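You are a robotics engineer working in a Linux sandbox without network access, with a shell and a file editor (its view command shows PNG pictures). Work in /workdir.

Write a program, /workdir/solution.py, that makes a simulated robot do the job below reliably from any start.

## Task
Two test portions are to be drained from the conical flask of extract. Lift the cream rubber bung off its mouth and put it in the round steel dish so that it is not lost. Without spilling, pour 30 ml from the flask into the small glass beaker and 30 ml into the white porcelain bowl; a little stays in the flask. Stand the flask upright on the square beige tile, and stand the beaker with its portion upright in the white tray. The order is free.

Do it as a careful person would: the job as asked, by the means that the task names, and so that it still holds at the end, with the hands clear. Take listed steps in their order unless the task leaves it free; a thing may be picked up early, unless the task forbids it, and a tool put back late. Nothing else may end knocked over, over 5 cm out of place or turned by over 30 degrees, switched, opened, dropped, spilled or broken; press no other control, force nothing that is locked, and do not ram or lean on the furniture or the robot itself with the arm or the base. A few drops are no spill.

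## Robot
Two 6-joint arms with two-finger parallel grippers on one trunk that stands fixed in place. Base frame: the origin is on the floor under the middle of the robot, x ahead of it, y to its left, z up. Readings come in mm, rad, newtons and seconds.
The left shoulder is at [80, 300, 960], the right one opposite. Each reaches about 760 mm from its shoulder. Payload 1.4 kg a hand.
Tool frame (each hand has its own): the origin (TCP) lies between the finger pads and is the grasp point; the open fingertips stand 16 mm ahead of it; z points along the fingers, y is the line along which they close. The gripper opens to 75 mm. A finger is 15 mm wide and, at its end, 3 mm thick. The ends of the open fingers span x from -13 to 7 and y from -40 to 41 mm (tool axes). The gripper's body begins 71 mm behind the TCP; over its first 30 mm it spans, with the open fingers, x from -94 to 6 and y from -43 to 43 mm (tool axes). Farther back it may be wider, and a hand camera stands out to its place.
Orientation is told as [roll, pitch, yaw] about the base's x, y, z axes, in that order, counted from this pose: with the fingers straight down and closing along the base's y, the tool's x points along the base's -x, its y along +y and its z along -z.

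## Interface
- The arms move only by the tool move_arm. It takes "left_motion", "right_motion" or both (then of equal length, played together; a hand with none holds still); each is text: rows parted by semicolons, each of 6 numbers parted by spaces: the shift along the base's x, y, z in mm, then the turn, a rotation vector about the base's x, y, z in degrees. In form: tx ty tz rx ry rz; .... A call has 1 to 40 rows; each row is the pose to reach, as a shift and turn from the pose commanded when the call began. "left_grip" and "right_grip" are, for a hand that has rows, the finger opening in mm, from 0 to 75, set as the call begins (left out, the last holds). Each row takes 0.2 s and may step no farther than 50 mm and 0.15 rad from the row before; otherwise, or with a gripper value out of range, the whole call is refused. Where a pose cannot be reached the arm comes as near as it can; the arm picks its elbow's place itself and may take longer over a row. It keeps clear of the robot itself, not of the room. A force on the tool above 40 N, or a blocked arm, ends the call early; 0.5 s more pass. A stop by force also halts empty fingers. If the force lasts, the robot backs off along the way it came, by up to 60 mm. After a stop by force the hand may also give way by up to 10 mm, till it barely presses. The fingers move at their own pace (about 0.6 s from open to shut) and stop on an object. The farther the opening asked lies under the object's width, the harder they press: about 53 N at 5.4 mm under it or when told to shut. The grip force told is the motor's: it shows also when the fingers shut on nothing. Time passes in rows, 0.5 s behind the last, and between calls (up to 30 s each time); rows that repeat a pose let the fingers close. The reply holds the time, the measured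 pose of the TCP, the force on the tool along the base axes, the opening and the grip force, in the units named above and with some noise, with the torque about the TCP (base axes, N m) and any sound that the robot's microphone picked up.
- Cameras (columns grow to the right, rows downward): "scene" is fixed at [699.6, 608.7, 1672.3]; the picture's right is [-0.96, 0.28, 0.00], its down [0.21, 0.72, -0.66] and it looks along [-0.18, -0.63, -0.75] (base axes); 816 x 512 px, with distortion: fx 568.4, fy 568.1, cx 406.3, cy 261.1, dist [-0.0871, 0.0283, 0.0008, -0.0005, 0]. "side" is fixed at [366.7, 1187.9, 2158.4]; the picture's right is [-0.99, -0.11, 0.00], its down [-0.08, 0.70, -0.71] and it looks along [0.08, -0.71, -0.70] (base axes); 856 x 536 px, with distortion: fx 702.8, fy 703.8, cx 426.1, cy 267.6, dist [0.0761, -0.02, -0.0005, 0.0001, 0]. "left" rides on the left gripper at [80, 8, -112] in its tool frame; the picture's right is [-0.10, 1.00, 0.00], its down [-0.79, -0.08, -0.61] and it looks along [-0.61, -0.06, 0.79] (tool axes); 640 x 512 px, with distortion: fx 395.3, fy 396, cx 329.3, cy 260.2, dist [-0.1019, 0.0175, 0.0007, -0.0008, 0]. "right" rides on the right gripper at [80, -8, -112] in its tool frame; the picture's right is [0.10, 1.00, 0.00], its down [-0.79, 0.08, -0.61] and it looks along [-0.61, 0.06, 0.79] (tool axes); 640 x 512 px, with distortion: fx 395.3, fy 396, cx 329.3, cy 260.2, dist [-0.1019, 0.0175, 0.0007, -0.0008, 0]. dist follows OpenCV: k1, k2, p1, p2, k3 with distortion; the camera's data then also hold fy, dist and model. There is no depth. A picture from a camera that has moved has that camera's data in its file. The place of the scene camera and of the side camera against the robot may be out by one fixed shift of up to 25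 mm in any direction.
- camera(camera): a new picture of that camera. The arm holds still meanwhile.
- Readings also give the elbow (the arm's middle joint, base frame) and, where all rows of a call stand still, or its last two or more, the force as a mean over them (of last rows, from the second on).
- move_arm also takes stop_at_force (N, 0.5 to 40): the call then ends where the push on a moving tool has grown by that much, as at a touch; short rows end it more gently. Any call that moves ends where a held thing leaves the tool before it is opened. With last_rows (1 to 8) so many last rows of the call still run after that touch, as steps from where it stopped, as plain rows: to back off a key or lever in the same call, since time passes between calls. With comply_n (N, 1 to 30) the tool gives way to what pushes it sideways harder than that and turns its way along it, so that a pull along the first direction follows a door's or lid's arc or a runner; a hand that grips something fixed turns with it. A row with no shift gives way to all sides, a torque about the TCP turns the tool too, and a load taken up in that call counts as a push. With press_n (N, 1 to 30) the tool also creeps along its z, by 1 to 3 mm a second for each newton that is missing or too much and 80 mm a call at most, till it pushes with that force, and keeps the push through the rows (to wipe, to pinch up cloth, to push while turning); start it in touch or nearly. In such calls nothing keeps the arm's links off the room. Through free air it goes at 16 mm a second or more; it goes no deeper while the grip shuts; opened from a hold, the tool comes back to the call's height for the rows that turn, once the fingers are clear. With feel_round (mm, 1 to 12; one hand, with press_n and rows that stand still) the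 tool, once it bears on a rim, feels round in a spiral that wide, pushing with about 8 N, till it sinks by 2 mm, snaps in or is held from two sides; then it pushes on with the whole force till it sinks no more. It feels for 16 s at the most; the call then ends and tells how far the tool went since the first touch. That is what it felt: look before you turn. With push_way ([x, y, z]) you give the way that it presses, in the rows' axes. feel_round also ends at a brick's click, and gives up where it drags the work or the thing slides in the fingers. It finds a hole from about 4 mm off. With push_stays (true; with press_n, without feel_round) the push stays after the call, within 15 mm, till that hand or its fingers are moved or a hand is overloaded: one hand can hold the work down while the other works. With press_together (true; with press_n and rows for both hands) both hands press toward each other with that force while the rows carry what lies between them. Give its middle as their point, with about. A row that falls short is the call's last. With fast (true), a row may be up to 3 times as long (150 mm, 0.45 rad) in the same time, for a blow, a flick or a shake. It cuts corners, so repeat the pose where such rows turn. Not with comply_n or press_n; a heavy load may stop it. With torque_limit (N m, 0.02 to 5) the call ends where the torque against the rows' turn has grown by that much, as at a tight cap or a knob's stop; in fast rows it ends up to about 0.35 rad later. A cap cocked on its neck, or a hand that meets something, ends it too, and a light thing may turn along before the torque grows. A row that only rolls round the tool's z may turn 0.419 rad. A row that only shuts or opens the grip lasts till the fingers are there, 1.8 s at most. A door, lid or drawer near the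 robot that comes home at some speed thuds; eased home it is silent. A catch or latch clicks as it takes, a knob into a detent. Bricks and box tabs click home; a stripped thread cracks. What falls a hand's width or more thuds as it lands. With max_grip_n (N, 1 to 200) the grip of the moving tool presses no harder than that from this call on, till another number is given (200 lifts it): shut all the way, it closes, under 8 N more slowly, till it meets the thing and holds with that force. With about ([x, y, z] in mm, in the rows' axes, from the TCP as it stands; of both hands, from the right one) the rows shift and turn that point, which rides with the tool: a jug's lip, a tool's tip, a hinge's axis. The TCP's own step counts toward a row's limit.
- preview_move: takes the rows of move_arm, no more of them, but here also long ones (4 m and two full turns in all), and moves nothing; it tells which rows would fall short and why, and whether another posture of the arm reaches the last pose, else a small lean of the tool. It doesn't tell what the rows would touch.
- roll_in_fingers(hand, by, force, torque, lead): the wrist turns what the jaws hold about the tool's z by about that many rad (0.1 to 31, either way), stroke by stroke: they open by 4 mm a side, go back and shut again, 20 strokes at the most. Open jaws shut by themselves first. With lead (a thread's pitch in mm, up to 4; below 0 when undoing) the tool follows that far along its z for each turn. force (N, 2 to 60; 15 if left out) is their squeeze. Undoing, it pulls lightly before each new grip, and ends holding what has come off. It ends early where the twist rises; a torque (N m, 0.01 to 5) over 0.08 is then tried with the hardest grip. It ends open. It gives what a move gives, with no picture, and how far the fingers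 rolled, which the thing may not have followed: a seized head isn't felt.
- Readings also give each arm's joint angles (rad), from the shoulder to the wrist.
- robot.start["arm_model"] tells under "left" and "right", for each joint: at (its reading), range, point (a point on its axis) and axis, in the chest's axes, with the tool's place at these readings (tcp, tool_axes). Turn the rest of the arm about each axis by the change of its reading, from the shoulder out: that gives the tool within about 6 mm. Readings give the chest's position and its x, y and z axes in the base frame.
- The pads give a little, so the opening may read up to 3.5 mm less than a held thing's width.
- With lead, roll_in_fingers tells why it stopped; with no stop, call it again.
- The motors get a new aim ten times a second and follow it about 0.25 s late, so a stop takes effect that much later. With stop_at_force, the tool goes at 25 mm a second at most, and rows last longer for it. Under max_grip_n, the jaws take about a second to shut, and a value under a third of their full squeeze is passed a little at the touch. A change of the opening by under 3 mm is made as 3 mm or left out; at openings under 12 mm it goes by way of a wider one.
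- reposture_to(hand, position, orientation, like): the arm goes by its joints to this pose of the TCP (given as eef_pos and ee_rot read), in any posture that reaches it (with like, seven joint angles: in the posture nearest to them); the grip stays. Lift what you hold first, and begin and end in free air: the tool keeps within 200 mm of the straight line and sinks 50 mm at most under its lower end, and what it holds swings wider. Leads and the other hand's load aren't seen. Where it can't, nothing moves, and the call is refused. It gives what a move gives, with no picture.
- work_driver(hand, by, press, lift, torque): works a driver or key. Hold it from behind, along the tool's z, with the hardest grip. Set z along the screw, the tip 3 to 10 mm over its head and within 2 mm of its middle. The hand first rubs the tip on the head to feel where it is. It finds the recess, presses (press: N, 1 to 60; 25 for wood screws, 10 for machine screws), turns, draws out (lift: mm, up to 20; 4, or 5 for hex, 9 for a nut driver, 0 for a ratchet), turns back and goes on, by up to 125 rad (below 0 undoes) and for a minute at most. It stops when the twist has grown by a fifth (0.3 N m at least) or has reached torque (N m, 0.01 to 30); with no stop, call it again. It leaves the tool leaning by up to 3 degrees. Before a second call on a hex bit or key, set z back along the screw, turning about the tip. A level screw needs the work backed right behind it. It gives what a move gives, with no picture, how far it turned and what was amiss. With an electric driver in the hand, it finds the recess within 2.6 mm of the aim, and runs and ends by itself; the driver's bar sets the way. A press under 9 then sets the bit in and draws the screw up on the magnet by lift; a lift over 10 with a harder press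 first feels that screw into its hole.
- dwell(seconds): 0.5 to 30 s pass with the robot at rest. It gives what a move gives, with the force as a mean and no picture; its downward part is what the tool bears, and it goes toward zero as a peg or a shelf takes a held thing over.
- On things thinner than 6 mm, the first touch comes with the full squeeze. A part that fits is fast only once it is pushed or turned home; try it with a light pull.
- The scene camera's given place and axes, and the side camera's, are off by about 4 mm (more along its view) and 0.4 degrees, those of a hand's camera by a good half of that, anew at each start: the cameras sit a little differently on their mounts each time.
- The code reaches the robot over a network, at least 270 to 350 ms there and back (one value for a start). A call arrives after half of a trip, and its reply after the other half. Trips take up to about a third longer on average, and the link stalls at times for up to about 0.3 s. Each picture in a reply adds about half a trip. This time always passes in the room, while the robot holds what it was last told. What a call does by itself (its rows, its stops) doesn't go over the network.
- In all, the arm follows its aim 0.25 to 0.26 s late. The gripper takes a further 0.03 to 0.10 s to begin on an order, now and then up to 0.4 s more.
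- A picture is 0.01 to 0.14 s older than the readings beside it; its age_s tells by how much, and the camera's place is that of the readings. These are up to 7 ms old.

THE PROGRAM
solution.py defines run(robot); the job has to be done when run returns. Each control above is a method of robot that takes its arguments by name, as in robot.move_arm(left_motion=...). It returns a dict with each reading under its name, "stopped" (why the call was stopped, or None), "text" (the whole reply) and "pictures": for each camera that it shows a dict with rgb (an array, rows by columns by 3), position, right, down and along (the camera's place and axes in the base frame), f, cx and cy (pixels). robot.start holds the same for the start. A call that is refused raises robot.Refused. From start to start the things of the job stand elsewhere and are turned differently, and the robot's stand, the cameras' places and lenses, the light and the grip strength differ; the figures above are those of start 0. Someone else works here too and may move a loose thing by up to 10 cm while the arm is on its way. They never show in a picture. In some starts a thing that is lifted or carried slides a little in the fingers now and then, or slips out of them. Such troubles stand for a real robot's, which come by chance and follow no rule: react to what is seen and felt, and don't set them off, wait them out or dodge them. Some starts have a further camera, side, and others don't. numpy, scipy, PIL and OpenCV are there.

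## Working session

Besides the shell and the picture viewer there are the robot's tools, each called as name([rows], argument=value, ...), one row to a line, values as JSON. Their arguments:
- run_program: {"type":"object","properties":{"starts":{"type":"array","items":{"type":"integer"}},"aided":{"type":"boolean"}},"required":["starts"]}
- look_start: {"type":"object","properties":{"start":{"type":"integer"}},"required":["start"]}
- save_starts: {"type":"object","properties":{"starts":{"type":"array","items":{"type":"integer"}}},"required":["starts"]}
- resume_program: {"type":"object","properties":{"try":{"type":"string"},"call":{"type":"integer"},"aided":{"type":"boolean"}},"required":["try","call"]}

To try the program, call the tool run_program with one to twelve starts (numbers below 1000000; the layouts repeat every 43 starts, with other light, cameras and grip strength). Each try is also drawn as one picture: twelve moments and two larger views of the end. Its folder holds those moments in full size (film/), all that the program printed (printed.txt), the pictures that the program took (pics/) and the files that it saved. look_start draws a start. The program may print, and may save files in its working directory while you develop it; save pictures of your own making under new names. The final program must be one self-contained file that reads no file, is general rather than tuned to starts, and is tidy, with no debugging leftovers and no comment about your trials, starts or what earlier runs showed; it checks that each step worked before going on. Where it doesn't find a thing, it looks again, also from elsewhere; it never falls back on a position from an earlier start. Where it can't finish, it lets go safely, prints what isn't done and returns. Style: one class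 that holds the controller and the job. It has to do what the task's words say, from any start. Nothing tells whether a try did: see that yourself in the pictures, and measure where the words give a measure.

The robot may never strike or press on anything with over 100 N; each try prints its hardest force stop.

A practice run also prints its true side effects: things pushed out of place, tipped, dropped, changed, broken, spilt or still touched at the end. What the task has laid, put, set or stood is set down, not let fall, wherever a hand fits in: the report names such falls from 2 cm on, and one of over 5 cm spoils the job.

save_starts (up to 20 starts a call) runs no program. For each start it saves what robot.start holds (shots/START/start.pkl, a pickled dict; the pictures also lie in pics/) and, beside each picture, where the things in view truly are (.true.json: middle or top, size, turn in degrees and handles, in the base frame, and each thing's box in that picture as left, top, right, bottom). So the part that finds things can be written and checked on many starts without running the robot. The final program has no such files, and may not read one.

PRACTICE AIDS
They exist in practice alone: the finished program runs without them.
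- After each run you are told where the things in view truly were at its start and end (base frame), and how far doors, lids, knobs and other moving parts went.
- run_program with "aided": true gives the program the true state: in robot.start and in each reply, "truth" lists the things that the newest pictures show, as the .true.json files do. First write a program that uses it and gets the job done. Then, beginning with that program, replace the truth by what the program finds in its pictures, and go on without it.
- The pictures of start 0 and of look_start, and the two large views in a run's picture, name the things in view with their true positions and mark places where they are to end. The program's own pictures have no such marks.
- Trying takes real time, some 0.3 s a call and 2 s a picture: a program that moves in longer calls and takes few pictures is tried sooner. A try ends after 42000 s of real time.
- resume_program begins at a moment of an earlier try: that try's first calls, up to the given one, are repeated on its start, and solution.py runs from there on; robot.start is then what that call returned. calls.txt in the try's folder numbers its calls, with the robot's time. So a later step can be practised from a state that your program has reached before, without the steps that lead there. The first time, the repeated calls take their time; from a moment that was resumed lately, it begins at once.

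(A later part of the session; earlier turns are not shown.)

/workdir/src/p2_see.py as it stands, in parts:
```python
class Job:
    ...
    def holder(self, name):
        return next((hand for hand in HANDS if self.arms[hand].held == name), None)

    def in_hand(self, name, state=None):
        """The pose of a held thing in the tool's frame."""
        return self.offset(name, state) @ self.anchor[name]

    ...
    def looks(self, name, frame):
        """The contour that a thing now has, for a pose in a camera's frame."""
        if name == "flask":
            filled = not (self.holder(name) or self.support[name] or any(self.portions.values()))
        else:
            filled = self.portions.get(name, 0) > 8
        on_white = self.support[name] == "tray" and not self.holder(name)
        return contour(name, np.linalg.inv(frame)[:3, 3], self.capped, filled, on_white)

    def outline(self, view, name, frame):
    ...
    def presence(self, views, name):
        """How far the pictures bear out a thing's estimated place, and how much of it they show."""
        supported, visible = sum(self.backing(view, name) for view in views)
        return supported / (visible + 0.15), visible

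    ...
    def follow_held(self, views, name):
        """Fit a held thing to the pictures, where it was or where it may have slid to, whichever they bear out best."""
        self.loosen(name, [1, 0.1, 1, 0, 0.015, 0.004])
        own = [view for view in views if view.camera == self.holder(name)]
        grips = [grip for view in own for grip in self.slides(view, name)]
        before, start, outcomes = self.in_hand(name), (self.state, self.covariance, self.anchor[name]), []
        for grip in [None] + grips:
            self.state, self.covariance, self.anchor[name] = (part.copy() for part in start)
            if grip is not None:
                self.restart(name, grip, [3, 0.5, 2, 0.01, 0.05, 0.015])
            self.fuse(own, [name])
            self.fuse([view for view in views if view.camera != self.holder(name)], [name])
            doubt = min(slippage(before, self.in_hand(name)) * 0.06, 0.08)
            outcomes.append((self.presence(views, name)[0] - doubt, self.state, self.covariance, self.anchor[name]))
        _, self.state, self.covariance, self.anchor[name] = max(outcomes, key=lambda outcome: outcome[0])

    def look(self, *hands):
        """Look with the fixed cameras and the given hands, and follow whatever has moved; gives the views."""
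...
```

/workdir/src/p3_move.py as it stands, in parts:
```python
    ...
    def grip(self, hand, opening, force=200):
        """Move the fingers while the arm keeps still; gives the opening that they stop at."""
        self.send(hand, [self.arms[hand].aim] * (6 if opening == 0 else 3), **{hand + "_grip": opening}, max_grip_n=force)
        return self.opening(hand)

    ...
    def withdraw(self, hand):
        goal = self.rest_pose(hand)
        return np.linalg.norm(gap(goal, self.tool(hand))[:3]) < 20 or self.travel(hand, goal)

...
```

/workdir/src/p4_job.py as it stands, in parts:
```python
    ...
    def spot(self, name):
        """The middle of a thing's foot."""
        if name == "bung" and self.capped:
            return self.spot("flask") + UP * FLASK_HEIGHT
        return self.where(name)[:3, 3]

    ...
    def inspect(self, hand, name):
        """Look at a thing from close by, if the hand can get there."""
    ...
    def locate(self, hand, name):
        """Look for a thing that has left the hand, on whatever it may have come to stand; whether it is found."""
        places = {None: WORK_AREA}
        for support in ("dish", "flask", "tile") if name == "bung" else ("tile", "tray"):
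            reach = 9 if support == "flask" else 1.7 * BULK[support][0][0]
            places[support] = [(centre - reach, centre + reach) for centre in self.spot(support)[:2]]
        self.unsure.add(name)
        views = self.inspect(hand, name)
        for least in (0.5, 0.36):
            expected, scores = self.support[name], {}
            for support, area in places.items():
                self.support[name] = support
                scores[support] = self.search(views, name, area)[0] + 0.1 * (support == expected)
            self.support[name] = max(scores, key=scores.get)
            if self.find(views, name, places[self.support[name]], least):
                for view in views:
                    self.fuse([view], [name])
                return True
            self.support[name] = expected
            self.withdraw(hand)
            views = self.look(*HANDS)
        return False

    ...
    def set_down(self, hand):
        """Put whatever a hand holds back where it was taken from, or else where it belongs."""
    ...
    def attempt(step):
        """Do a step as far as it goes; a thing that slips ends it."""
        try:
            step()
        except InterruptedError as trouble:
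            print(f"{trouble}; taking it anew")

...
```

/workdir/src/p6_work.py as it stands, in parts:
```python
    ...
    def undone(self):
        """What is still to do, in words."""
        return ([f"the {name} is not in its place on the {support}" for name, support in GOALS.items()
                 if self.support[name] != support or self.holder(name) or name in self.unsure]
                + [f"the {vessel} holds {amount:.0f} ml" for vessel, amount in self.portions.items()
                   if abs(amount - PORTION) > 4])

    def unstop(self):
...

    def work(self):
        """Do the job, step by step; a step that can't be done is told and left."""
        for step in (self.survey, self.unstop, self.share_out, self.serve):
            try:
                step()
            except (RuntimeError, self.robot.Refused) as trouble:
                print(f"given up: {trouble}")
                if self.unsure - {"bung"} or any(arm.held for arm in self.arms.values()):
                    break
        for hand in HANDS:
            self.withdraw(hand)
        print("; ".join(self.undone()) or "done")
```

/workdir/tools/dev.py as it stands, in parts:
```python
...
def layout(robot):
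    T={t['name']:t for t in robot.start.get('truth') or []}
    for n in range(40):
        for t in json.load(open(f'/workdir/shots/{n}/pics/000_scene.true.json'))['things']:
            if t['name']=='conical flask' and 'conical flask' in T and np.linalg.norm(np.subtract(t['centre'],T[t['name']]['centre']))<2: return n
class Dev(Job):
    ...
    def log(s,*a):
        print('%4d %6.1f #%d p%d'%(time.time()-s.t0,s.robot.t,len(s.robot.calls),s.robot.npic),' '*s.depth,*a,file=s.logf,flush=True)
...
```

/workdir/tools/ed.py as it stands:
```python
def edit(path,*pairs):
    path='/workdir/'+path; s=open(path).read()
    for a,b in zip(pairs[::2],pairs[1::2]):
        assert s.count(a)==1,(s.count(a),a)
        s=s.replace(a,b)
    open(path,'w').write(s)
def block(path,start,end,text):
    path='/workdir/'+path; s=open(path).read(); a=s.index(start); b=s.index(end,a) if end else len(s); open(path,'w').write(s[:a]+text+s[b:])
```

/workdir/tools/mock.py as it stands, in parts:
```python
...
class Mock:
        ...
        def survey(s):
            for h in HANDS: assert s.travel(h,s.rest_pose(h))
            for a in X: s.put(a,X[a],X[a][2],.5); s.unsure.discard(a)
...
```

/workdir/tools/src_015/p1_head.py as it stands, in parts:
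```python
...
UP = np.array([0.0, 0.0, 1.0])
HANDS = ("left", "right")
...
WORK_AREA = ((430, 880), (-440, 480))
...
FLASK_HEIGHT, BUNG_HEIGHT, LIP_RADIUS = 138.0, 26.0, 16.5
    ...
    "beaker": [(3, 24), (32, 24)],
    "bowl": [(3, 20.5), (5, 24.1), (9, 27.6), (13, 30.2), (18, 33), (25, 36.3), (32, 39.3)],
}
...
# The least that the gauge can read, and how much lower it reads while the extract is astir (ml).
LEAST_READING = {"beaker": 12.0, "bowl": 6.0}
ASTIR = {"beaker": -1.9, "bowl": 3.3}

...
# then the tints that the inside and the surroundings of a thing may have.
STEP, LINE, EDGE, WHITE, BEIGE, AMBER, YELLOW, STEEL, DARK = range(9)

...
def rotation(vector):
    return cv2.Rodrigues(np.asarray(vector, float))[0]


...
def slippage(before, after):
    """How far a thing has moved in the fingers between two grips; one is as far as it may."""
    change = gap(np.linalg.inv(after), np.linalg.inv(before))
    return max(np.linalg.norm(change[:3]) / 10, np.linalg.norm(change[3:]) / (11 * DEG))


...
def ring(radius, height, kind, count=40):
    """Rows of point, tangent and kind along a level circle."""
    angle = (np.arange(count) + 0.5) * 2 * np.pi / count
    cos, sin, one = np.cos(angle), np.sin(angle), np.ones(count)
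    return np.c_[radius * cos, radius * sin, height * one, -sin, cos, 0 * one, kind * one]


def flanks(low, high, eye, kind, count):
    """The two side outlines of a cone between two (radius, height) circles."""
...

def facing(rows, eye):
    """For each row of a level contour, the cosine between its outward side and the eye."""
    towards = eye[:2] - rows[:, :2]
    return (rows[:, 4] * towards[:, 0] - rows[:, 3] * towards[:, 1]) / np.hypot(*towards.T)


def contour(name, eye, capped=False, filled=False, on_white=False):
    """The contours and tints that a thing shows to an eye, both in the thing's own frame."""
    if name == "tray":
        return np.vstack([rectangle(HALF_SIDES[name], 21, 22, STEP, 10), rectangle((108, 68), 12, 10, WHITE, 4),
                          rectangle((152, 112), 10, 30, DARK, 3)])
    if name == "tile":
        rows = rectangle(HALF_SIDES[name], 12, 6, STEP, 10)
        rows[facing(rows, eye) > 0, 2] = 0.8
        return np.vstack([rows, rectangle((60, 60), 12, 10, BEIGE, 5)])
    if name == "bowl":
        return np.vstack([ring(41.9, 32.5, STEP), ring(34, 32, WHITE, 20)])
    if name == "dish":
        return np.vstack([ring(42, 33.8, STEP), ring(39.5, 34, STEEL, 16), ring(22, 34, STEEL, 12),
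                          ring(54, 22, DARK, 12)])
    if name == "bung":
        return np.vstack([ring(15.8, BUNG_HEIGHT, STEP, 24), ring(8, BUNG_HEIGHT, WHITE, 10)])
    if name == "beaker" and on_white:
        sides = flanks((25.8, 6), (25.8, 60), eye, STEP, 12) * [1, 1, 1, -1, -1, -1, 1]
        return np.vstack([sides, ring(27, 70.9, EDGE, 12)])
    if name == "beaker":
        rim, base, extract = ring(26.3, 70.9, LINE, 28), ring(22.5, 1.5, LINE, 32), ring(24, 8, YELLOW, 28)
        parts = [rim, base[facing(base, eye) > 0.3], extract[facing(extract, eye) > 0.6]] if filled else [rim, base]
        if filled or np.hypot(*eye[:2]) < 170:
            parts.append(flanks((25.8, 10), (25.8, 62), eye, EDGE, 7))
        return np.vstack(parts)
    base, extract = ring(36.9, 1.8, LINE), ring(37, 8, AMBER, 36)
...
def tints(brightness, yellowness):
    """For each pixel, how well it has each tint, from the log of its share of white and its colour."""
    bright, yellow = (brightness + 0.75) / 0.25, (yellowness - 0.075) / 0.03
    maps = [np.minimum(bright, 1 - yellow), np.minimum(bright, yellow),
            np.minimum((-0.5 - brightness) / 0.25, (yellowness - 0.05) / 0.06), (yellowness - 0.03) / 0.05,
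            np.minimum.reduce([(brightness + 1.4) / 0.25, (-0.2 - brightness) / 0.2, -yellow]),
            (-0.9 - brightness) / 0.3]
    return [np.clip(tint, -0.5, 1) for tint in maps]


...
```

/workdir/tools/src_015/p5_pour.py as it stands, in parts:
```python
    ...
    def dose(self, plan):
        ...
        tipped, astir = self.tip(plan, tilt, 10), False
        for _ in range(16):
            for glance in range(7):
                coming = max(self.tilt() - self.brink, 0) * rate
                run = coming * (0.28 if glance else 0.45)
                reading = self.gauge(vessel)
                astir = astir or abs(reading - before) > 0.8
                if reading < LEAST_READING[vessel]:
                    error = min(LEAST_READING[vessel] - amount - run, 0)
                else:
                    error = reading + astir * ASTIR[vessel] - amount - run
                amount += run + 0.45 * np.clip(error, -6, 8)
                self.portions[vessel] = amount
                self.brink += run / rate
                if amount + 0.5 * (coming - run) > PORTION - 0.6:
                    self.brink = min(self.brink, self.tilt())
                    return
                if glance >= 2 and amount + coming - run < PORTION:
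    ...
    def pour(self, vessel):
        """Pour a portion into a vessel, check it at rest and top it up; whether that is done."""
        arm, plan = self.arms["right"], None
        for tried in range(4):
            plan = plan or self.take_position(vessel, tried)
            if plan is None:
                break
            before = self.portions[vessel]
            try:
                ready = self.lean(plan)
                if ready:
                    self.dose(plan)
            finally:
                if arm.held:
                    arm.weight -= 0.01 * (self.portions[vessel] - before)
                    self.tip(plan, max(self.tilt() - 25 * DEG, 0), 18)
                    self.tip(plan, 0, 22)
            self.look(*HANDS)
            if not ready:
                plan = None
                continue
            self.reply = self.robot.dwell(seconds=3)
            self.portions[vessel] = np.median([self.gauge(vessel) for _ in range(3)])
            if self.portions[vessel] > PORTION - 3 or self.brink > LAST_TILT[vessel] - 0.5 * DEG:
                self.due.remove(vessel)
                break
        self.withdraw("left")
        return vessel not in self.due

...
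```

```bash
cd /workdir/tools; export OMP_NUM_THREADS=1 OPENBLAS_NUM_THREADS=1; cat > e1.py <<'E'
from ed import *
edit('src/p2_see.py',
"""            doubt = min(slippage(before, self.in_hand(name)) * 0.06, 0.08)
            outcomes.append((self.presence(views, name)[0] - doubt, self.state, self.covariance, self.anchor[name]))
""","""            present, slid = self.presence(views, name)[0], slippage(before, self.in_hand(name))
            if grip is None or present > 0.42:
                outcomes.append((present - min(0.06 * slid, 0.1), self.state, self.covariance, self.anchor[name]))
""",
"""        on_white = self.support[name] == "tray" and not self.holder(name)
        return contour(name, np.linalg.inv(frame)[:3, 3], self.capped, filled, on_white)
""","""        return contour(name, np.linalg.inv(frame)[:3, 3], self.capped, filled, self.holder(name) or self.support[name])
""")
edit('src/p1_head.py',
"def contour(name, eye, capped=False, filled=False, on_white=False):","def contour(name, eye, capped=False, filled=False, support=None):",
"""    if name == "bung":
        return np.vstack([ring(15.8, BUNG_HEIGHT, STEP, 24), ring(8, BUNG_HEIGHT, WHITE, 10)])
    if name == "beaker" and on_white:
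""","""    if name == "bung" and support is None:
        return blob(UP * 15, eye, [(19, STEP), (7, PALE), (32, DARK)])
    if name == "bung":
        return np.vstack([ring(15.8, BUNG_HEIGHT, STEP, 24), flanks((18, 10), (16.3, 23), eye, EDGE, 4),
                          ring(8, BUNG_HEIGHT, PALE, 10)])
    if name == "beaker" and support == "tray":
""",
"def facing(rows, eye):",'''def blob(centre, eye, circles):
    """Rows along circles (radius, kind) that face the eye, for a thing that may lie any way up."""
    sight = eye - centre
    turn = rotation(UP * np.arctan2(sight[1], sight[0])) @ rotation([0, np.arctan2(np.hypot(*sight[:2]), sight[2]), 0])
    rows = np.vstack([ring(radius, 0, kind, 16) for radius, kind in circles])
    return np.c_[rows[:, :3] @ turn.T + centre, rows[:, 3:6] @ turn.T, rows[:, 6]]


def facing(rows, eye):''',
"STEEL, DARK = range(9)","STEEL, DARK, PALE = range(10)",
"(-0.9 - brightness) / 0.3]","(-0.9 - brightness) / 0.3, np.minimum((brightness + 1.3) / 0.3, 2 - yellow)]",
"""[(3, 20.5), (5, 24.1), (9, 27.6), (13, 30.2), (18, 33), (25, 36.3), (32, 39.3)]""","""[(4.2, 22.7), (5, 24.1), (9, 27.6), (13, 30.2), (18, 33), (25, 36.3), (32, 39.3)]""",
"""LEAST_READING = {"beaker": 12.0, "bowl": 6.0}
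ASTIR = {"beaker": -1.9, "bowl": 3.3}""","""LEAST_READING = {"beaker": 12.0, "bowl": 4.0}
ASTIR = {"beaker": -2.6, "bowl": 6.3}""")
edit('src/p5_pour.py',
"""            self.look(*HANDS)
            if not ready:""","""            if not ready:""",
"""                    error = min(LEAST_READING[vessel] - amount - run, 0)
""","""                    error = min(LEAST_READING[vessel] + max(ASTIR[vessel], 0) - amount - run, 0)
""")
edit('src/p4_job.py',
"""        places = {None: WORK_AREA}
""","""        places = {None: [np.clip(centre + np.array([-260, 260]), *span) for centre, span in zip(self.spot(name), WORK_AREA)]}
""",
"reach = 9 if","reach = 20 if")
block('src/p6_work.py','    def work(self):',None,'''    def clear_hands(self):
        for hand in HANDS:
            if self.arms[hand].held:
                self.attempt(lambda: self.set_down(hand))
            if not self.arms[hand].held:
                self.withdraw(hand)

    def work(self):
        """Do the job, step by step; a step that can't be done is told and left."""
        for step in (self.survey, self.unstop, self.share_out, self.serve, self.clear_hands):
            stuck = step != self.survey and (self.unsure - {"bung"} or any(arm.held for arm in self.arms.values()))
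            try:
                if step == self.clear_hands or not stuck:
                    step()
            except (RuntimeError, self.robot.Refused) as trouble:
                print(f"given up: {trouble}")
        print("; ".join(self.undone()) or "done")
''')
E
python e1.py; grep -n "fuse\|ASTIR" mock.py; cat > x_job.py <<'E'
DROP={2:'flask',9:'way',19:'way',34:'way'}
def script(j):
    n=layout(j.robot); j.log('layout',n); d=DROP.get(n)
    if d:
        def stow(hand):
            del j.stow_bung
            if d=='way': j.inspect(hand,'dish')
            j.log('DROP'); j.grip(hand,50); j.grip(hand,0)
        j.stow_bung=stow; j.survey(); j.unstop(); j.log(j.undone()); return
    j.work()
E
bash mk.sh tools/x_job.py 8000; timeout 500 python m1.py 0 5 13 31
```

```text
7:        s.A={h:make_arm(s.start,h) for h in HANDS}; s.q={h:a.zero.copy() for h,a in s.A.items()}; s.t=0; s.n=0; s.p={h:a.zero.copy() for h,a in s.A.items()}; s.w={h:75. for h in HANDS}; s.job=None; s.calls=0; s.Refused=KeyboardInterrupt
40:            s.out=max(getattr(s,'out',0),(s.tilt()/DEG-89.5)*5); s.got=getattr(s,'got',{}); s.got[v]=s.out-sum(x for k,x in s.got.items() if k!=v); return s.got[v]-(ASTIR[v] if s.tilt()>1 else 0)
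 0 Rbu>dish arr1s be(50,25,8|d419 e37 f0.16) bo(40,55,5|d299 e36 f0.19) Rfl>tile Lbe>tray done  sim 239 real 6
 5 Rbu>dish arr2s be(70,12,10|d349 e37 f0.09) bo(50,55,7|d299 e47 f0.04) Rfl>tile Lbe>tray done  sim 237 real 9
13 Rfl>[586, -63] arr38s Rbu>dish arr2s be(50,25,6|d349 e37 f0.09) bo(60,40,8|d349 e41 f0.19) Rfl>tile Lbe>tray done  sim 283 real 48
31 Lbu>dish Lfl>[657, 134] arr16s be(70,12,11|d300 e37 f0.04) bo(50,40,8|d299 e47 f0.04) Rfl>tile Lbe>tray done  sim 289 real 22
```

run_program(starts=[45,52,62,77,48,54,59,66,47,50,53,57], aided=true)

```text
start 45: the program ran to its end; ended at 71 s after 39 calls; force stops 0; side effects: none; picture: runs/016_start45/film.png
truly, at the start (base frame, mm): rubber bung middle [699.0, 114.0, 939.0], turned 168.0 degrees; steel weighing dish middle [492.0, -170.0, 805.0], turned 42.0 degrees; conical flask middle [698.0, 114.0, 857.0], turned 168.0 degrees; small beaker middle [486.0, 116.0, 824.0], turned 93.0 degrees; evaporating dish middle [565.0, -10.0, 805.0], turned -26.0 degrees; cooling tile middle [695.0, -202.0, 794.0], turned -76.0 degrees; enamel tray middle [650.0, 270.0, 799.0], turned 0.0 degrees; moisture analyser power switch middle [676.0, 440.0, 833.0], turned to -0.0 degrees (shut 0.0, open 24.0); moisture analyser stop key middle [697.0, 445.0, 865.0], slid to -0.0 (shut 0.0, open 3.0); moisture analyser start key middle [720.0, 445.0, 865.0], slid to -0.0 (shut 0.0, open 3.0); weighing left drawer middle [625.0, 377.0, 576.0], slid to 0.0 (shut 0.0, open 360.0)
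truly, at the end (base frame, mm): rubber bung middle [687.0, 118.0, 939.0], turned 168.0 degrees; steel weighing dish middle [492.0, -170.0, 805.0], turned 42.0 degrees; conical flask middle [698.0, 114.0, 857.0], turned 168.0 degrees; small beaker middle [486.0, 116.0, 824.0], turned 93.0 degrees; evaporating dish middle [565.0, -10.0, 805.0], turned -26.0 degrees; cooling tile middle [695.0, -202.0, 794.0], turned -76.0 degrees; enamel tray middle [650.0, 270.0, 799.0], turned 0.0 degrees; moisture analyser power switch middle [676.0, 440.0, 833.0], turned to -0.0 degrees (shut 0.0, open 24.0); moisture analyser stop key middle [697.0, 445.0, 865.0], slid to -0.0 (shut 0.0, open 3.0); moisture analyser start key middle [720.0, 445.0, 865.0], slid to -0.0 (shut 0.0, open 3.0); weighing right drawer middle [625.0, -18.0, 576.0], slid to 0.0 (shut 0.0, open 360.0); field soil clod middle [1001.0, 200.0, 797.0], turned 0.0 degrees; weighing left drawer middle [625.0, 377.0, 576.0], slid to 0.0 (shut 0.0, open 360.0); moisture analyser lid middle [857.0, 500.0, 913.0], turned to -0.0 degrees (shut 0.0, open 85.0)
truly, parts that move: moisture analyser power switch turns from 0 (shut) to 24 (open) degrees: -0 at the start, -0 to -0 on the way, -0 at the end; moisture analyser stop key slides from 0 (shut) to 3 (open) mm: -0 at the start, -0 to -0 on the way, -0 at the end; moisture analyser start key slides from 0 (shut) to 3 (open) mm: -0 at the start, -0 to -0 on the way, -0 at the end; weighing left drawer slides from 0 (shut) to 360 (open) mm: 0 at the start, 0 to 0 on the way, 0 at the end; weighing right drawer slides from 0 (shut) to 360 (open) mm: 0 at the start, 0 to 0 on the way, 0 at the end; moisture analyser lid turns from 0 (shut) to 85 (open) degrees: -0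 at the start, -0 to -0 on the way, -0 at the end
the bung slipped out of the fingers; taking it anew

start 52: the program ran to its end; ended at 75 s after 41 calls; force stops 0; side effects: bung on the floor; picture: runs/016_start52/film.png
truly, at the start (base frame, mm): rubber bung middle [698.0, 53.0, 939.0], turned -168.0 degrees; steel weighing dish middle [481.0, -177.0, 805.0], turned 0.0 degrees; conical flask middle [697.0, 53.0, 857.0], turned -168.0 degrees; small beaker middle [500.0, 82.0, 824.0], turned 159.0 degrees; evaporating dish middle [483.0, -51.0, 805.0], turned 142.0 degrees; cooling tile middle [655.0, -112.0, 794.0], turned -76.0 degrees; enamel tray middle [637.0, 225.0, 799.0], turned 180.0 degrees; moisture analyser power switch middle [676.0, 390.0, 833.0], turned to -0.0 degrees (shut 0.0, open 24.0); moisture analyser stop key middle [697.0, 395.0, 865.0], slid to -0.0 (shut 0.0, open 3.0); moisture analyser start key middle [720.0, 395.0, 865.0], slid to -0.0 (shut 0.0, open 3.0); weighing left drawer middle [625.0, 327.0, 576.0], slid to 0.0 (shut 0.0, open 360.0)
truly, at the end (base frame, mm): rubber bung middle [342.0, 89.0, 16.0], turned 110.0 degrees; steel weighing dish middle [481.0, -177.0, 805.0], turned 0.0 degrees; conical flask middle [697.0, 53.0, 857.0], turned -168.0 degrees; small beaker middle [500.0, 82.0, 824.0], turned 159.0 degrees; evaporating dish middle [483.0, -51.0, 805.0], turned 142.0 degrees; cooling tile middle [655.0, -112.0, 794.0], turned -76.0 degrees; enamel tray middle [637.0, 225.0, 799.0], turned 180.0 degrees; moisture analyser power switch middle [676.0, 390.0, 833.0], turned to -0.0 degrees (shut 0.0, open 24.0); moisture analyser stop key middle [697.0, 395.0, 865.0], slid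 to -0.0 (shut 0.0, open 3.0); moisture analyser start key middle [720.0, 395.0, 865.0], slid to -0.0 (shut 0.0, open 3.0)
truly, parts that move: moisture analyser power switch turns from 0 (shut) to 24 (open) degrees: -0 at the start, -0 to -0 on the way, -0 at the end; moisture analyser stop key slides from 0 (shut) to 3 (open) mm: -0 at the start, -0 to -0 on the way, -0 at the end; moisture analyser start key slides from 0 (shut) to 3 (open) mm: -0 at the start, -0 to -0 on the way, -0 at the end; weighing left drawer slides from 0 (shut) to 360 (open) mm: 0 at the start, 0 to 0 on the way, 0 at the end; weighing right drawer slides from 0 (shut) to 360 (open) mm: 0 at the start, 0 to 0 on the way, 0 at the end; moisture analyser lid turns from 0 (shut) to 85 (open) degrees: -0 at the start, -0 to -0 on the way, -0 at the end
the bung slipped out of the fingers; taking it anew

start 62: the program ran to its end; ended at 192 s after 112 calls; force stops 0; side effects: bung on the floor; picture: runs/016_start62/film.png
truly, at the start (base frame, mm): rubber bung middle [607.0, 8.0, 939.0], turned -8.0 degrees; steel weighing dish middle [491.0, -231.0, 805.0], turned 160.0 degrees; conical flask middle [608.0, 8.0, 857.0], turned -8.0 degrees; small beaker middle [486.0, 33.0, 824.0], turned -159.0 degrees; evaporating dish middle [497.0, -67.0, 805.0], turned -92.0 degrees; cooling tile middle [662.0, -247.0, 794.0], turned 169.0 degrees; enamel tray middle [682.0, 177.0, 799.0], turned -174.0 degrees; moisture analyser power switch middle [676.0, 340.0, 833.0], turned to -0.0 degrees (shut 0.0, open 24.0); moisture analyser stop key middle [697.0, 345.0, 865.0], slid to -0.0 (shut 0.0, open 3.0); moisture analyser start key middle [720.0, 345.0, 865.0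], slid to -0.0 (shut 0.0, open 3.0); weighing left drawer middle [625.0, 277.0, 576.0], slid to 0.0 (shut 0.0, open 360.0); weighing right drawer middle [625.0, -118.0, 576.0], slid to 0.0 (shut 0.0, open 360.0)
truly, at the end (base frame, mm): steel weighing dish middle [491.0, -231.0, 805.0], turned 160.0 degrees; conical flask middle [608.0, 8.0, 857.0], turned -8.0 degrees; small beaker middle [486.0, 33.0, 824.0], turned -159.0 degrees; evaporating dish middle [497.0, -67.0, 805.0], turned -92.0 degrees; cooling tile middle [662.0, -247.0, 794.0], turned 169.0 degrees; enamel tray middle [682.0, 177.0, 799.0], turned -174.0 degrees; moisture analyser power switch middle [676.0, 340.0, 833.0], turned to -0.0 degrees (shut 0.0, open 24.0); moisture analyser stop key middle [697.0, 345.0, 865.0], slid to -0.0 (shut 0.0, open 3.0); weighing right drawer middle [625.0, -118.0, 576.0], slid to 0.0 (shut 0.0, open 360.0); moisture analyser start key middle [720.0, 345.0, 865.0], slid to -0.0 (shut 0.0, open 3.0)
truly, parts that move: moisture analyser power switch turns from 0 (shut) to 24 (open) degrees: -0 at the start, -0 to -0 on the way, -0 at the end; moisture analyser stop key slides from 0 (shut) to 3 (open) mm: -0 at the start, -0 to -0 on the way, -0 at the end; moisture analyser start key slides from 0 (shut) to 3 (open) mm: -0 at the start, -0 to -0 on the way, -0 at the end; weighing left drawer slides from 0 (shut) to 360 (open) mm: 0 at the start, 0 to 0 on the way, 0 at the end; weighing right drawer slides from 0 (shut) to 360 (open) mm: 0 at the start, 0 to 0 on the way, 0 at the end
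the bung slipped out of the fingers; taking it anew
the fingers missed the bung; taking it anew
the fingers missed the bung; taking it anew
the fingers missed the bung; taking it anew

start 77: the program ran to its end; ended at 173 s after 103 calls; force stops 0; side effects: bung on the floor; picture: runs/016_start77/film.png
truly, at the start (base frame, mm): rubber bung middle [707.0, 55.0, 939.0], turned 137.0 degrees; steel weighing dish middle [486.0, -158.0, 805.0], turned 0.0 degrees; conical flask middle [706.0, 56.0, 857.0], turned 137.0 degrees; small beaker middle [514.0, 124.0, 824.0], turned 117.0 degrees; evaporating dish middle [489.0, -25.0, 805.0], turned -64.0 degrees; cooling tile middle [626.0, -184.0, 794.0], turned -177.0 degrees; enamel tray middle [556.0, 338.0, 799.0], turned -80.0 degrees; moisture analyser power switch middle [676.0, 440.0, 833.0], turned to -0.0 degrees (shut 0.0, open 24.0); moisture analyser stop key middle [697.0, 445.0, 865.0], slid to -0.0 (shut 0.0, open 3.0); moisture analyser start key middle [720.0, 445.0, 865.0], slid to -0.0 (shut 0.0, open 3.0); weighing left drawer middle [625.0, 377.0, 576.0], slid to 0.0 (shut 0.0, open 360.0)
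truly, at the end (base frame, mm): rubber bung middle [-59.0, -1438.0, 16.0], turned -48.0 degrees; steel weighing dish middle [486.0, -158.0, 805.0], turned 0.0 degrees; conical flask middle [706.0, 56.0, 857.0], turned 137.0 degrees; small beaker middle [514.0, 124.0, 824.0], turned 117.0 degrees; evaporating dish middle [489.0, -25.0, 805.0], turned -64.0 degrees; cooling tile middle [626.0, -184.0, 794.0], turned -177.0 degrees; enamel tray middle [556.0, 338.0, 799.0], turned -80.0 degrees; moisture analyser power switch middle [676.0, 440.0, 833.0], turned to -0.0 degrees (shut 0.0, open 24.0); moisture analyser stop key middle [697.0, 445.0, 865.0], slid to -0.0 (shut 0.0, open 3.0)
truly, parts that move: moisture analyser power switch turns from 0 (shut) to 24 (open) degrees: -0 at the start, -0 to -0 on the way, -0 at the end; moisture analyser stop key slides from 0 (shut) to 3 (open) mm: -0 at the start, -0 to -0 on the way, -0 at the end; moisture analyser start key slides from 0 (shut) to 3 (open) mm: -0 at the start, -0 to -0 on the way, -0 at the end; weighing left drawer slides from 0 (shut) to 360 (open) mm: 0 at the start, 0 to 0 on the way, 0 at the end; weighing right drawer slides from 0 (shut) to 360 (open) mm: 0 at the start, 0 to 0 on the way, 0 at the end
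the bung slipped out of the fingers; taking it anew
the fingers missed the bung; taking it anew

start 48: the program ran to its end; ended at 401 s after 262 calls; force stops 0; side effects: none; picture: runs/016_start48/film.png
truly, at the start (base frame, mm): rubber bung middle [721.0, 31.0, 939.0], turned 97.0 degrees; steel weighing dish middle [557.0, -89.0, 805.0], turned -82.0 degrees; conical flask middle [721.0, 32.0, 857.0], turned 97.0 degrees; small beaker middle [658.0, 121.0, 824.0], turned 10.0 degrees; evaporating dish middle [532.0, 24.0, 805.0], turned -175.0 degrees; cooling tile middle [729.0, -187.0, 794.0], turned 156.0 degrees; enamel tray middle [709.0, 286.0, 799.0], turned -177.0 degrees; moisture analyser power switch middle [726.0, 440.0, 833.0], turned to -0.0 degrees (shut 0.0, open 24.0); moisture analyser stop key middle [747.0, 445.0, 865.0], slid to -0.0 (shut 0.0, open 3.0); moisture analyser start key middle [770.0, 445.0, 865.0], slid to -0.0 (shut 0.0, open 3.0); weighing left drawer middle [675.0, 377.0, 576.0], slid to 0.0 (shut 0.0, open 360.0)
truly, at the end (base frame, mm): rubber bung middle [548.0, -98.0, 805.0], turned 90.0 degrees; steel weighing dish middle [556.0, -93.0, 805.0], turned -81.0 degrees; conical flask middle [732.0, -187.0, 869.0], turned 43.0 degrees; small beaker middle [711.0, 287.0, 828.0], turned 26.0 degrees; evaporating dish middle [532.0, 24.0, 805.0], turned -175.0 degrees; cooling tile middle [729.0, -187.0, 794.0], turned 156.0 degrees; enamel tray middle [709.0, 286.0, 799.0], turned -177.0 degrees
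truly, parts that move: moisture analyser power switch turns from 0 (shut) to 24 (open) degrees: -0 at the start, -0 to -0 on the way, -0 at the end; moisture analyser stop key slides from 0 (shut) to 3 (open) mm: -0 at the start, -0 to -0 on the way, -0 at the end; moisture analyser start key slides from 0 (shut) to 3 (open) mm: -0 at the start, -0 to -0 on the way, -0 at the end; weighing left drawer slides from 0 (shut) to 360 (open) mm: 0 at the start, 0 to 0 on the way, 0 at the end; weighing right drawer slides from 0 (shut) to 360 (open) mm: 0 at the start, 0 to 0 on the way, 0 at the end; moisture analyser lid turns from 0 (shut) to 85 (open) degrees: -0 at the start, -0 to -0 on the way, -0 at the end
done

start 54: the program ran to its end; ended at 471 s after 302 calls; force stops 0; side effects: none; picture: runs/016_start54/film.png
truly, at the start (base frame, mm): rubber bung middle [724.0, 56.0, 939.0], turned 6.0 degrees; steel weighing dish middle [515.0, -192.0, 805.0], turned -162.0 degrees; conical flask middle [725.0, 56.0, 857.0], turned 6.0 degrees; small beaker middle [493.0, 67.0, 824.0], turned -75.0 degrees; evaporating dish middle [495.0, -70.0, 805.0], turned -168.0 degrees; cooling tile middle [690.0, -167.0, 794.0], turned -175.0 degrees; enamel tray middle [650.0, 220.0, 799.0], turned 0.0 degrees; moisture analyser power switch middle [676.0, 390.0, 833.0], turned to -0.0 degrees (shut 0.0, open 24.0); moisture analyser stop key middle [697.0, 395.0, 865.0], slid to -0.0 (shut 0.0, open 3.0); moisture analyser start key middle [720.0, 395.0, 865.0], slid to -0.0 (shut 0.0, open 3.0); weighing left drawer middle [625.0, 327.0, 576.0], slid to 0.0 (shut 0.0, open 360.0); weighing right drawer middle [625.0, -68.0, 576.0], slid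 to 0.0 (shut 0.0, open 360.0)
truly, at the end (base frame, mm): rubber bung middle [515.0, -195.0, 805.0], turned -10.0 degrees; steel weighing dish middle [515.0, -194.0, 805.0], turned -161.0 degrees; conical flask middle [693.0, -169.0, 869.0], turned -17.0 degrees; small beaker middle [652.0, 220.0, 828.0], turned -53.0 degrees; evaporating dish middle [495.0, -70.0, 805.0], turned -168.0 degrees; cooling tile middle [690.0, -167.0, 794.0], turned -175.0 degrees; enamel tray middle [650.0, 220.0, 799.0], turned 0.0 degrees; moisture analyser power switch middle [676.0, 390.0, 833.0], turned to -0.0 degrees (shut 0.0, open 24.0); moisture analyser stop key middle [697.0, 395.0, 865.0], slid to -0.0 (shut 0.0, open 3.0); moisture analyser start key middle [720.0, 395.0, 865.0], slid to -0.0 (shut 0.0, open 3.0)
truly, parts that move: moisture analyser power switch turns from 0 (shut) to 24 (open) degrees: -0 at the start, -0 to -0 on the way, -0 at the end; moisture analyser stop key slides from 0 (shut) to 3 (open) mm: -0 at the start, -0 to -0 on the way, -0 at the end; moisture analyser start key slides from 0 (shut) to 3 (open) mm: -0 at the start, -0 to -0 on the way, -0 at the end; weighing left drawer slides from 0 (shut) to 360 (open) mm: 0 at the start, 0 to 0 on the way, 0 at the end; weighing right drawer slides from 0 (shut) to 360 (open) mm: 0 at the start, 0 to 0 on the way, 0 at the end; moisture analyser lid turns from 0 (shut) to 85 (open) degrees: -0 at the start, -0 to -0 on the way, -0 at the end
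done

start 59: the program ran to its end; ended at 443 s after 270 calls; force stops 0; side effects: none; picture: runs/016_start59/film.png
truly, at the start (base frame, mm): rubber bung middle [776.0, 0.0, 939.0], turned -171.0 degrees; steel weighing dish middle [532.0, -105.0, 805.0], turned -1.0 degrees; conical flask middle [775.0, 0.0, 857.0], turned -171.0 degrees; small beaker middle [680.0, 69.0, 824.0], turned 8.0 degrees; evaporating dish middle [545.0, 19.0, 805.0], turned -45.0 degrees; cooling tile middle [712.0, -205.0, 794.0], turned -132.0 degrees; enamel tray middle [725.0, 275.0, 799.0], turned 6.0 degrees; moisture analyser power switch middle [726.0, 440.0, 833.0], turned to -0.0 degrees (shut 0.0, open 24.0); moisture analyser stop key middle [747.0, 445.0, 865.0], slid to -0.0 (shut 0.0, open 3.0); moisture analyser start key middle [770.0, 445.0, 865.0], slid to -0.0 (shut 0.0, open 3.0); weighing left drawer middle [675.0, 377.0, 576.0], slid to 0.0 (shut 0.0, open 360.0)
truly, at the end (base frame, mm): rubber bung middle [522.0, -109.0, 805.0], turned -138.0 degrees; steel weighing dish middle [533.0, -105.0, 805.0], turned -1.0 degrees; conical flask middle [709.0, -211.0, 869.0], turned -161.0 degrees; small beaker middle [725.0, 274.0, 828.0], turned 27.0 degrees; evaporating dish middle [545.0, 19.0, 805.0], turned -45.0 degrees; cooling tile middle [712.0, -205.0, 794.0], turned -132.0 degrees; enamel tray middle [725.0, 275.0, 799.0], turned 6.0 degrees
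truly, parts that move: moisture analyser power switch turns from 0 (shut) to 24 (open) degrees: -0 at the start, -0 to -0 on the way, -0 at the end; moisture analyser stop key slides from 0 (shut) to 3 (open) mm: -0 at the start, -0 to -0 on the way, -0 at the end; moisture analyser start key slides from 0 (shut) to 3 (open) mm: -0 at the start, -0 to -0 on the way, -0 at the end; weighing left drawer slides from 0 (shut) to 360 (open) mm: 0 at the start, 0 to 0 on the way, 0 at the end; weighing right drawer slides from 0 (shut) to 360 (open) mm: 0 at the start, 0 to 0 on the way, 0 at the end; moisture analyser lid turns from 0 (shut) to 85 (open) degrees: -0 at the start, -0 to -0 on the way, -0 at the end
done

start 66: the program ran to its end; ended at 532 s after 345 calls; force stops 0; side effects: none; picture: runs/016_start66/film.png
truly, at the start (base frame, mm): rubber bung middle [757.0, 58.0, 939.0], turned -28.0 degrees; steel weighing dish middle [554.0, -173.0, 805.0], turned -48.0 degrees; conical flask middle [758.0, 57.0, 857.0], turned -28.0 degrees; small beaker middle [625.0, 115.0, 824.0], turned 161.0 degrees; evaporating dish middle [554.0, 11.0, 805.0], turned 22.0 degrees; cooling tile middle [706.0, -123.0, 794.0], turned 177.0 degrees; enamel tray middle [651.0, 275.0, 799.0], turned 174.0 degrees; moisture analyser power switch middle [726.0, 440.0, 833.0], turned to -0.0 degrees (shut 0.0, open 24.0); moisture analyser stop key middle [747.0, 445.0, 865.0], slid to -0.0 (shut 0.0, open 3.0); moisture analyser start key middle [770.0, 445.0, 865.0], slid to -0.0 (shut 0.0, open 3.0); weighing left drawer middle [675.0, 377.0, 576.0], slid to 0.0 (shut 0.0, open 360.0)
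truly, at the end (base frame, mm): rubber bung middle [548.0, -175.0, 805.0], turned -118.0 degrees; steel weighing dish middle [553.0, -173.0, 805.0], turned -48.0 degrees; conical flask middle [706.0, -124.0, 869.0], turned -163.0 degrees; small beaker middle [651.0, 276.0, 828.0], turned 178.0 degrees; evaporating dish middle [554.0, 11.0, 805.0], turned 22.0 degrees; cooling tile middle [706.0, -123.0, 794.0], turned 177.0 degrees; enamel tray middle [651.0, 275.0, 799.0], turned 174.0 degrees
truly, parts that move: moisture analyser power switch turns from 0 (shut) to 24 (open) degrees: -0 at the start, -0 to -0 on the way, -0 at the end; moisture analyser stop key slides from 0 (shut) to 3 (open) mm: -0 at the start, -0 to -0 on the way, -0 at the end; moisture analyser start key slides from 0 (shut) to 3 (open) mm: -0 at the start, -0 to -0 on the way, -0 at the end; weighing left drawer slides from 0 (shut) to 360 (open) mm: 0 at the start, 0 to 0 on the way, 0 at the end; weighing right drawer slides from 0 (shut) to 360 (open) mm: 0 at the start, 0 to 0 on the way, 0 at the end; moisture analyser lid turns from 0 (shut) to 85 (open) degrees: -0 at the start, -0 to -0 on the way, -0 at the end
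done

start 47: the program ran to its end; ended at 385 s after 228 calls; force stops 0; side effects: none; picture: runs/016_start47/film.png
truly, at the start (base frame, mm): rubber bung middle [666.0, -67.0, 939.0], turned 3.0 degrees; steel weighing dish middle [536.0, -323.0, 805.0], turned -40.0 degrees; conical flask middle [667.0, -67.0, 857.0], turned 3.0 degrees; small beaker middle [520.0, 9.0, 824.0], turned -1.0 degrees; evaporating dish middle [502.0, -114.0, 805.0], turned -102.0 degrees; cooling tile middle [694.0, -246.0, 794.0], turned 178.0 degrees; enamel tray middle [726.0, 135.0, 799.0], turned 87.0 degrees; moisture analyser power switch middle [676.0, 340.0, 833.0], turned to -0.0 degrees (shut 0.0, open 24.0); moisture analyser stop key middle [697.0, 345.0, 865.0], slid to -0.0 (shut 0.0, open 3.0); moisture analyser start key middle [720.0, 345.0, 865.0], slid to -0.0 (shut 0.0, open 3.0); weighing left drawer middle [625.0, 277.0, 576.0], slid to 0.0 (shut 0.0, open 360.0); weighing right drawer middle [625.0, -118.0, 576.0], slid to 0.0 (shut 0.0, open 360.0)
truly, at the end (base frame, mm): rubber bung middle [530.0, -323.0, 805.0], turned -21.0 degrees; steel weighing dish middle [536.0, -323.0, 805.0], turned -40.0 degrees; conical flask middle [697.0, -245.0, 869.0], turned -13.0 degrees; small beaker middle [695.0, 134.0, 828.0], turned 17.0 degrees; evaporating dish middle [502.0, -114.0, 805.0], turned -102.0 degrees; cooling tile middle [694.0, -246.0, 794.0], turned 178.0 degrees; enamel tray middle [726.0, 135.0, 799.0], turned 87.0 degrees; moisture analyser power switch middle [676.0, 340.0, 833.0], turned to -0.0 degrees (shut 0.0, open 24.0); moisture analyser stop key middle [697.0, 345.0, 865.0], slid to -0.0 (shut 0.0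, open 3.0); moisture analyser start key middle [720.0, 345.0, 865.0], slid to -0.0 (shut 0.0, open 3.0)
truly, parts that move: moisture analyser power switch turns from 0 (shut) to 24 (open) degrees: -0 at the start, -0 to -0 on the way, -0 at the end; moisture analyser stop key slides from 0 (shut) to 3 (open) mm: -0 at the start, -0 to -0 on the way, -0 at the end; moisture analyser start key slides from 0 (shut) to 3 (open) mm: -0 at the start, -0 to -0 on the way, -0 at the end; weighing left drawer slides from 0 (shut) to 360 (open) mm: 0 at the start, 0 to 0 on the way, 0 at the end; weighing right drawer slides from 0 (shut) to 360 (open) mm: 0 at the start, 0 to 0 on the way, 0 at the end; moisture analyser lid turns from 0 (shut) to 85 (open) degrees: -0 at the start, -0 to -0 on the way, -0 at the end
done

start 50: the program ran to its end; ended at 353 s after 221 calls; force stops 0; side effects: none; picture: runs/016_start50/film.png
truly, at the start (base frame, mm): rubber bung middle [679.0, 13.0, 939.0], turned -109.0 degrees; steel weighing dish middle [547.0, -198.0, 805.0], turned 41.0 degrees; conical flask middle [679.0, 12.0, 857.0], turned -109.0 degrees; small beaker middle [567.0, 63.0, 824.0], turned 24.0 degrees; evaporating dish middle [565.0, -69.0, 805.0], turned 10.0 degrees; cooling tile middle [722.0, -248.0, 794.0], turned -5.0 degrees; enamel tray middle [597.0, 218.0, 799.0], turned 173.0 degrees; moisture analyser power switch middle [726.0, 390.0, 833.0], turned to -0.0 degrees (shut 0.0, open 24.0); moisture analyser stop key middle [747.0, 395.0, 865.0], slid to -0.0 (shut 0.0, open 3.0); moisture analyser start key middle [770.0, 395.0, 865.0], slid to -0.0 (shut 0.0, open 3.0); weighing left drawer middle [675.0, 327.0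, 576.0], slid to 0.0 (shut 0.0, open 360.0)
truly, at the end (base frame, mm): rubber bung middle [540.0, -200.0, 805.0], turned -124.0 degrees; steel weighing dish middle [547.0, -198.0, 805.0], turned 41.0 degrees; conical flask middle [724.0, -250.0, 869.0], turned -131.0 degrees; small beaker middle [599.0, 215.0, 828.0], turned 39.0 degrees; evaporating dish middle [566.0, -69.0, 805.0], turned 9.0 degrees; cooling tile middle [722.0, -248.0, 794.0], turned -5.0 degrees; enamel tray middle [597.0, 218.0, 799.0], turned 173.0 degrees
truly, parts that move: moisture analyser power switch turns from 0 (shut) to 24 (open) degrees: -0 at the start, -0 to -0 on the way, -0 at the end; moisture analyser stop key slides from 0 (shut) to 3 (open) mm: -0 at the start, -0 to -0 on the way, -0 at the end; moisture analyser start key slides from 0 (shut) to 3 (open) mm: -0 at the start, -0 to -0 on the way, -0 at the end; weighing left drawer slides from 0 (shut) to 360 (open) mm: 0 at the start, 0 to 0 on the way, 0 at the end; weighing right drawer slides from 0 (shut) to 360 (open) mm: 0 at the start, 0 to 0 on the way, 0 at the end; moisture analyser lid turns from 0 (shut) to 85 (open) degrees: -0 at the start, -0 to -0 on the way, -0 at the end
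done

start 53: the program ran to its end; ended at 404 s after 256 calls; force stops 0; side effects: none; picture: runs/016_start53/film.png
truly, at the start (base frame, mm): rubber bung middle [719.0, -12.0, 939.0], turned 121.0 degrees; steel weighing dish middle [495.0, -141.0, 805.0], turned 29.0 degrees; conical flask middle [718.0, -11.0, 857.0], turned 121.0 degrees; small beaker middle [490.0, 69.0, 824.0], turned -93.0 degrees; evaporating dish middle [510.0, -30.0, 805.0], turned 0.0 degrees; cooling tile middle [672.0, -194.0, 794.0], turned 173.0 degrees; enamel tray middle [558.0, 302.0, 799.0], turned 99.0 degrees; moisture analyser power switch middle [676.0, 390.0, 833.0], turned to -0.0 degrees (shut 0.0, open 24.0); moisture analyser stop key middle [697.0, 395.0, 865.0], slid to -0.0 (shut 0.0, open 3.0); moisture analyser start key middle [720.0, 395.0, 865.0], slid to -0.0 (shut 0.0, open 3.0); weighing left drawer middle [625.0, 327.0, 576.0], slid to 0.0 (shut 0.0, open 360.0); field soil clod middle [581.0, 700.0, 801.0], turned 10.0 degrees; weighing right drawer middle [625.0, -68.0, 576.0], slid to 0.0 (shut 0.0, open 360.0); moisture tin middle [580.0, 700.0, 802.0], turned -90.0 degrees
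truly, at the end (base frame, mm): rubber bung middle [486.0, -146.0, 805.0], turned 115.0 degrees; steel weighing dish middle [496.0, -142.0, 805.0], turned 29.0 degrees; conical flask middle [678.0, -193.0, 869.0], turned 107.0 degrees; small beaker middle [560.0, 298.0, 828.0], turned -65.0 degrees; evaporating dish middle [510.0, -30.0, 805.0], turned 0.0 degrees; cooling tile middle [672.0, -194.0, 794.0], turned 173.0 degrees; enamel tray middle [558.0, 302.0, 799.0], turned 99.0 degrees; moisture analyser power switch middle [676.0, 390.0, 833.0], turned to -0.0 degrees (shut 0.0, open 24.0); moisture analyser stop key middle [697.0, 395.0, 865.0], slid to -0.0 (shut 0.0, open 3.0); moisture analyser start key middle [720.0, 395.0, 865.0], slid to -0.0 (shut 0.0, open 3.0)
truly, parts that move: moisture analyser power switch turns from 0 (shut) to 24 (open) degrees: -0 at the start, -0 to -0 on the way, -0 at the end; moisture analyser stop key slides from 0 (shut) to 3 (open) mm: -0 at the start, -0 to -0 on the way, -0 at the end; moisture analyser start key slides from 0 (shut) to 3 (open) mm: -0 at the start, -0 to -0 on the way, -0 at the end; weighing left drawer slides from 0 (shut) to 360 (open) mm: 0 at the start, 0 to 0 on the way, 0 at the end; weighing right drawer slides from 0 (shut) to 360 (open) mm: 0 at the start, 0 to 0 on the way, 0 at the end; moisture analyser lid turns from 0 (shut) to 85 (open) degrees: -0 at the start, -0 to -0 on the way, -0 at the end
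done

start 57: the program ran to its end; ended at 349 s after 222 calls; force stops 0; side effects: none; picture: runs/016_start57/film.png
truly, at the start (base frame, mm): rubber bung middle [690.0, 24.0, 939.0], turned -64.0 degrees; steel weighing dish middle [566.0, -187.0, 805.0], turned -18.0 degrees; conical flask middle [691.0, 23.0, 857.0], turned -64.0 degrees; small beaker middle [558.0, 113.0, 824.0], turned -129.0 degrees; evaporating dish middle [552.0, 2.0, 805.0], turned -114.0 degrees; cooling tile middle [755.0, -153.0, 794.0], turned 133.0 degrees; enamel tray middle [700.0, 270.0, 799.0], turned 0.0 degrees; moisture analyser power switch middle [726.0, 440.0, 833.0], turned to -0.0 degrees (shut 0.0, open 24.0); moisture analyser stop key middle [747.0, 445.0, 865.0], slid to -0.0 (shut 0.0, open 3.0); moisture analyser start key middle [770.0, 445.0, 865.0], slid to -0.0 (shut 0.0, open 3.0); weighing left drawer middle [675.0, 377.0, 576.0], slid to 0.0 (shut 0.0, open 360.0)
truly, at the end (base frame, mm): rubber bung middle [561.0, -189.0, 805.0], turned -79.0 degrees; steel weighing dish middle [566.0, -188.0, 805.0], turned -19.0 degrees; conical flask middle [749.0, -164.0, 869.0], turned -61.0 degrees; small beaker middle [708.0, 271.0, 828.0], turned -111.0 degrees; evaporating dish middle [552.0, 2.0, 805.0], turned -115.0 degrees; cooling tile middle [755.0, -153.0, 794.0], turned 133.0 degrees; enamel tray middle [700.0, 270.0, 799.0], turned 0.0 degrees
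truly, parts that move: moisture analyser power switch turns from 0 (shut) to 24 (open) degrees: -0 at the start, -0 to -0 on the way, -0 at the end; moisture analyser stop key slides from 0 (shut) to 3 (open) mm: -0 at the start, -0 to -0 on the way, -0 at the end; moisture analyser start key slides from 0 (shut) to 3 (open) mm: -0 at the start, -0 to -0 on the way, -0 at the end; weighing left drawer slides from 0 (shut) to 360 (open) mm: 0 at the start, 0 to 0 on the way, 0 at the end; weighing right drawer slides from 0 (shut) to 360 (open) mm: 0 at the start, 0 to 0 on the way, 0 at the end; moisture analyser lid turns from 0 (shut) to 85 (open) degrees: -0 at the start, -0 to -0 on the way, -0 at the end
done
```

```bash
cd /workdir; cat > tools/sum.sh <<'E'
cd /workdir
for d in runs/$1_*; do echo "== ${d#runs/} $(head -1 $d/log.txt | awk '{print $5,$6}') real $(tail -1 $d/log.txt | awk '{print $1}')"
grep -E 'GAUGE|TROUBLE|SHORT|locate|shift_thing|Traceback|set_down|(reach_for|stand|lower|pour) .*False' $d/log.txt | awk '$5=="GAUGE" {split($7,a,"/"); if (a[1]<20) {if (n++%3==1) printf "%s@%s lip %s est %s REST %s; ", $6, t, l, e, $8} else {t=$7; e=$10; l=$14","$15","$16}; next} {printf "%s %s %s %s %s %s; ",$4,$5,$6,$7,$8,$9} END {print ""}'; done
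E
bash tools/sum.sh 016
```

```text
== 016_start45 layout 2 real 140
p19 TROUBLE the bung slipped out; p22 locate left bung -> True; 
== 016_start47 layout 4 real 3929
beaker@97.3/96 lip -11,-1,7 est 27.5 REST 31.3; bowl@104.0/102 lip -17,2,2 est 22.2 REST 31.8; 
== 016_start48 layout 5 real 4133
beaker@95.6/95 lip -11,-1,10 est 22.2 REST 26.9; beaker@98.0/95 lip -9,-5,6 est 27.5 REST 29.5; bowl@104.5/102 lip -17,-2,3 est 26.0 REST 31.1; 
== 016_start50 layout 7 real 3625
beaker@97.5/96 lip -10,-1,15 est 21.6 REST 28.3; bowl@103.1/102 lip -17,1,13 est 26.7 REST 32.5; 
== 016_start52 layout 9 real 162
p22 TROUBLE the bung slipped out; p25 locate right bung -> True; 
== 016_start53 layout 10 real 3622
beaker@94.7/96 lip -12,0,9 est 26.9 REST 29.0; bowl@101.1/102 lip -16,2,8 est 25.3 REST 31.4; 
== 016_start54 layout 11 real 4321
p33 shift_thing flask -> True ; beaker@96.6/96 lip -10,-2,8 est 25.5 REST 30.2; bowl@102.8/102 lip -15,-1,16 est 23.8 REST 31.5; p162 stand left tray -> False; p165 set_down left -> True [457,; 
== 016_start57 layout 14 real 3698
beaker@95.8/96 lip -9,0,13 est 28.1 REST 29.7; bowl@102.0/102 lip -16,-1,13 est 23.5 REST 31.6; 
== 016_start59 layout 16 real 4102
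p33 shift_thing flask -> True ; bowl@103.2/102 lip -16,2,10 est 21.9 REST 32.8; 
== 016_start62 layout 19 real 379
p22 TROUBLE the bung slipped out; p25 locate right bung -> True; p37 TROUBLE the fingers missed the; p52 TROUBLE the fingers missed the; p67 TROUBLE the fingers missed the; 
== 016_start66 layout 23 real 4934
p33 shift_thing flask -> True ; beaker@95.3/96 lip -12,1,9 est 26.2 REST 31.0; bowl@102.2/102 lip -17,0,11 est 24.9 REST 30.6; p161 stand left tray -> False; p164 set_down left -> True [578,; p182 stand left tray -> False; p185 set_down left -> True [579,; 
== 016_start77 layout 34 real 352
p34 TROUBLE the bung slipped out; p37 locate right bung -> True; p58 TROUBLE the fingers missed the; p64 locate right bung -> True; 
```

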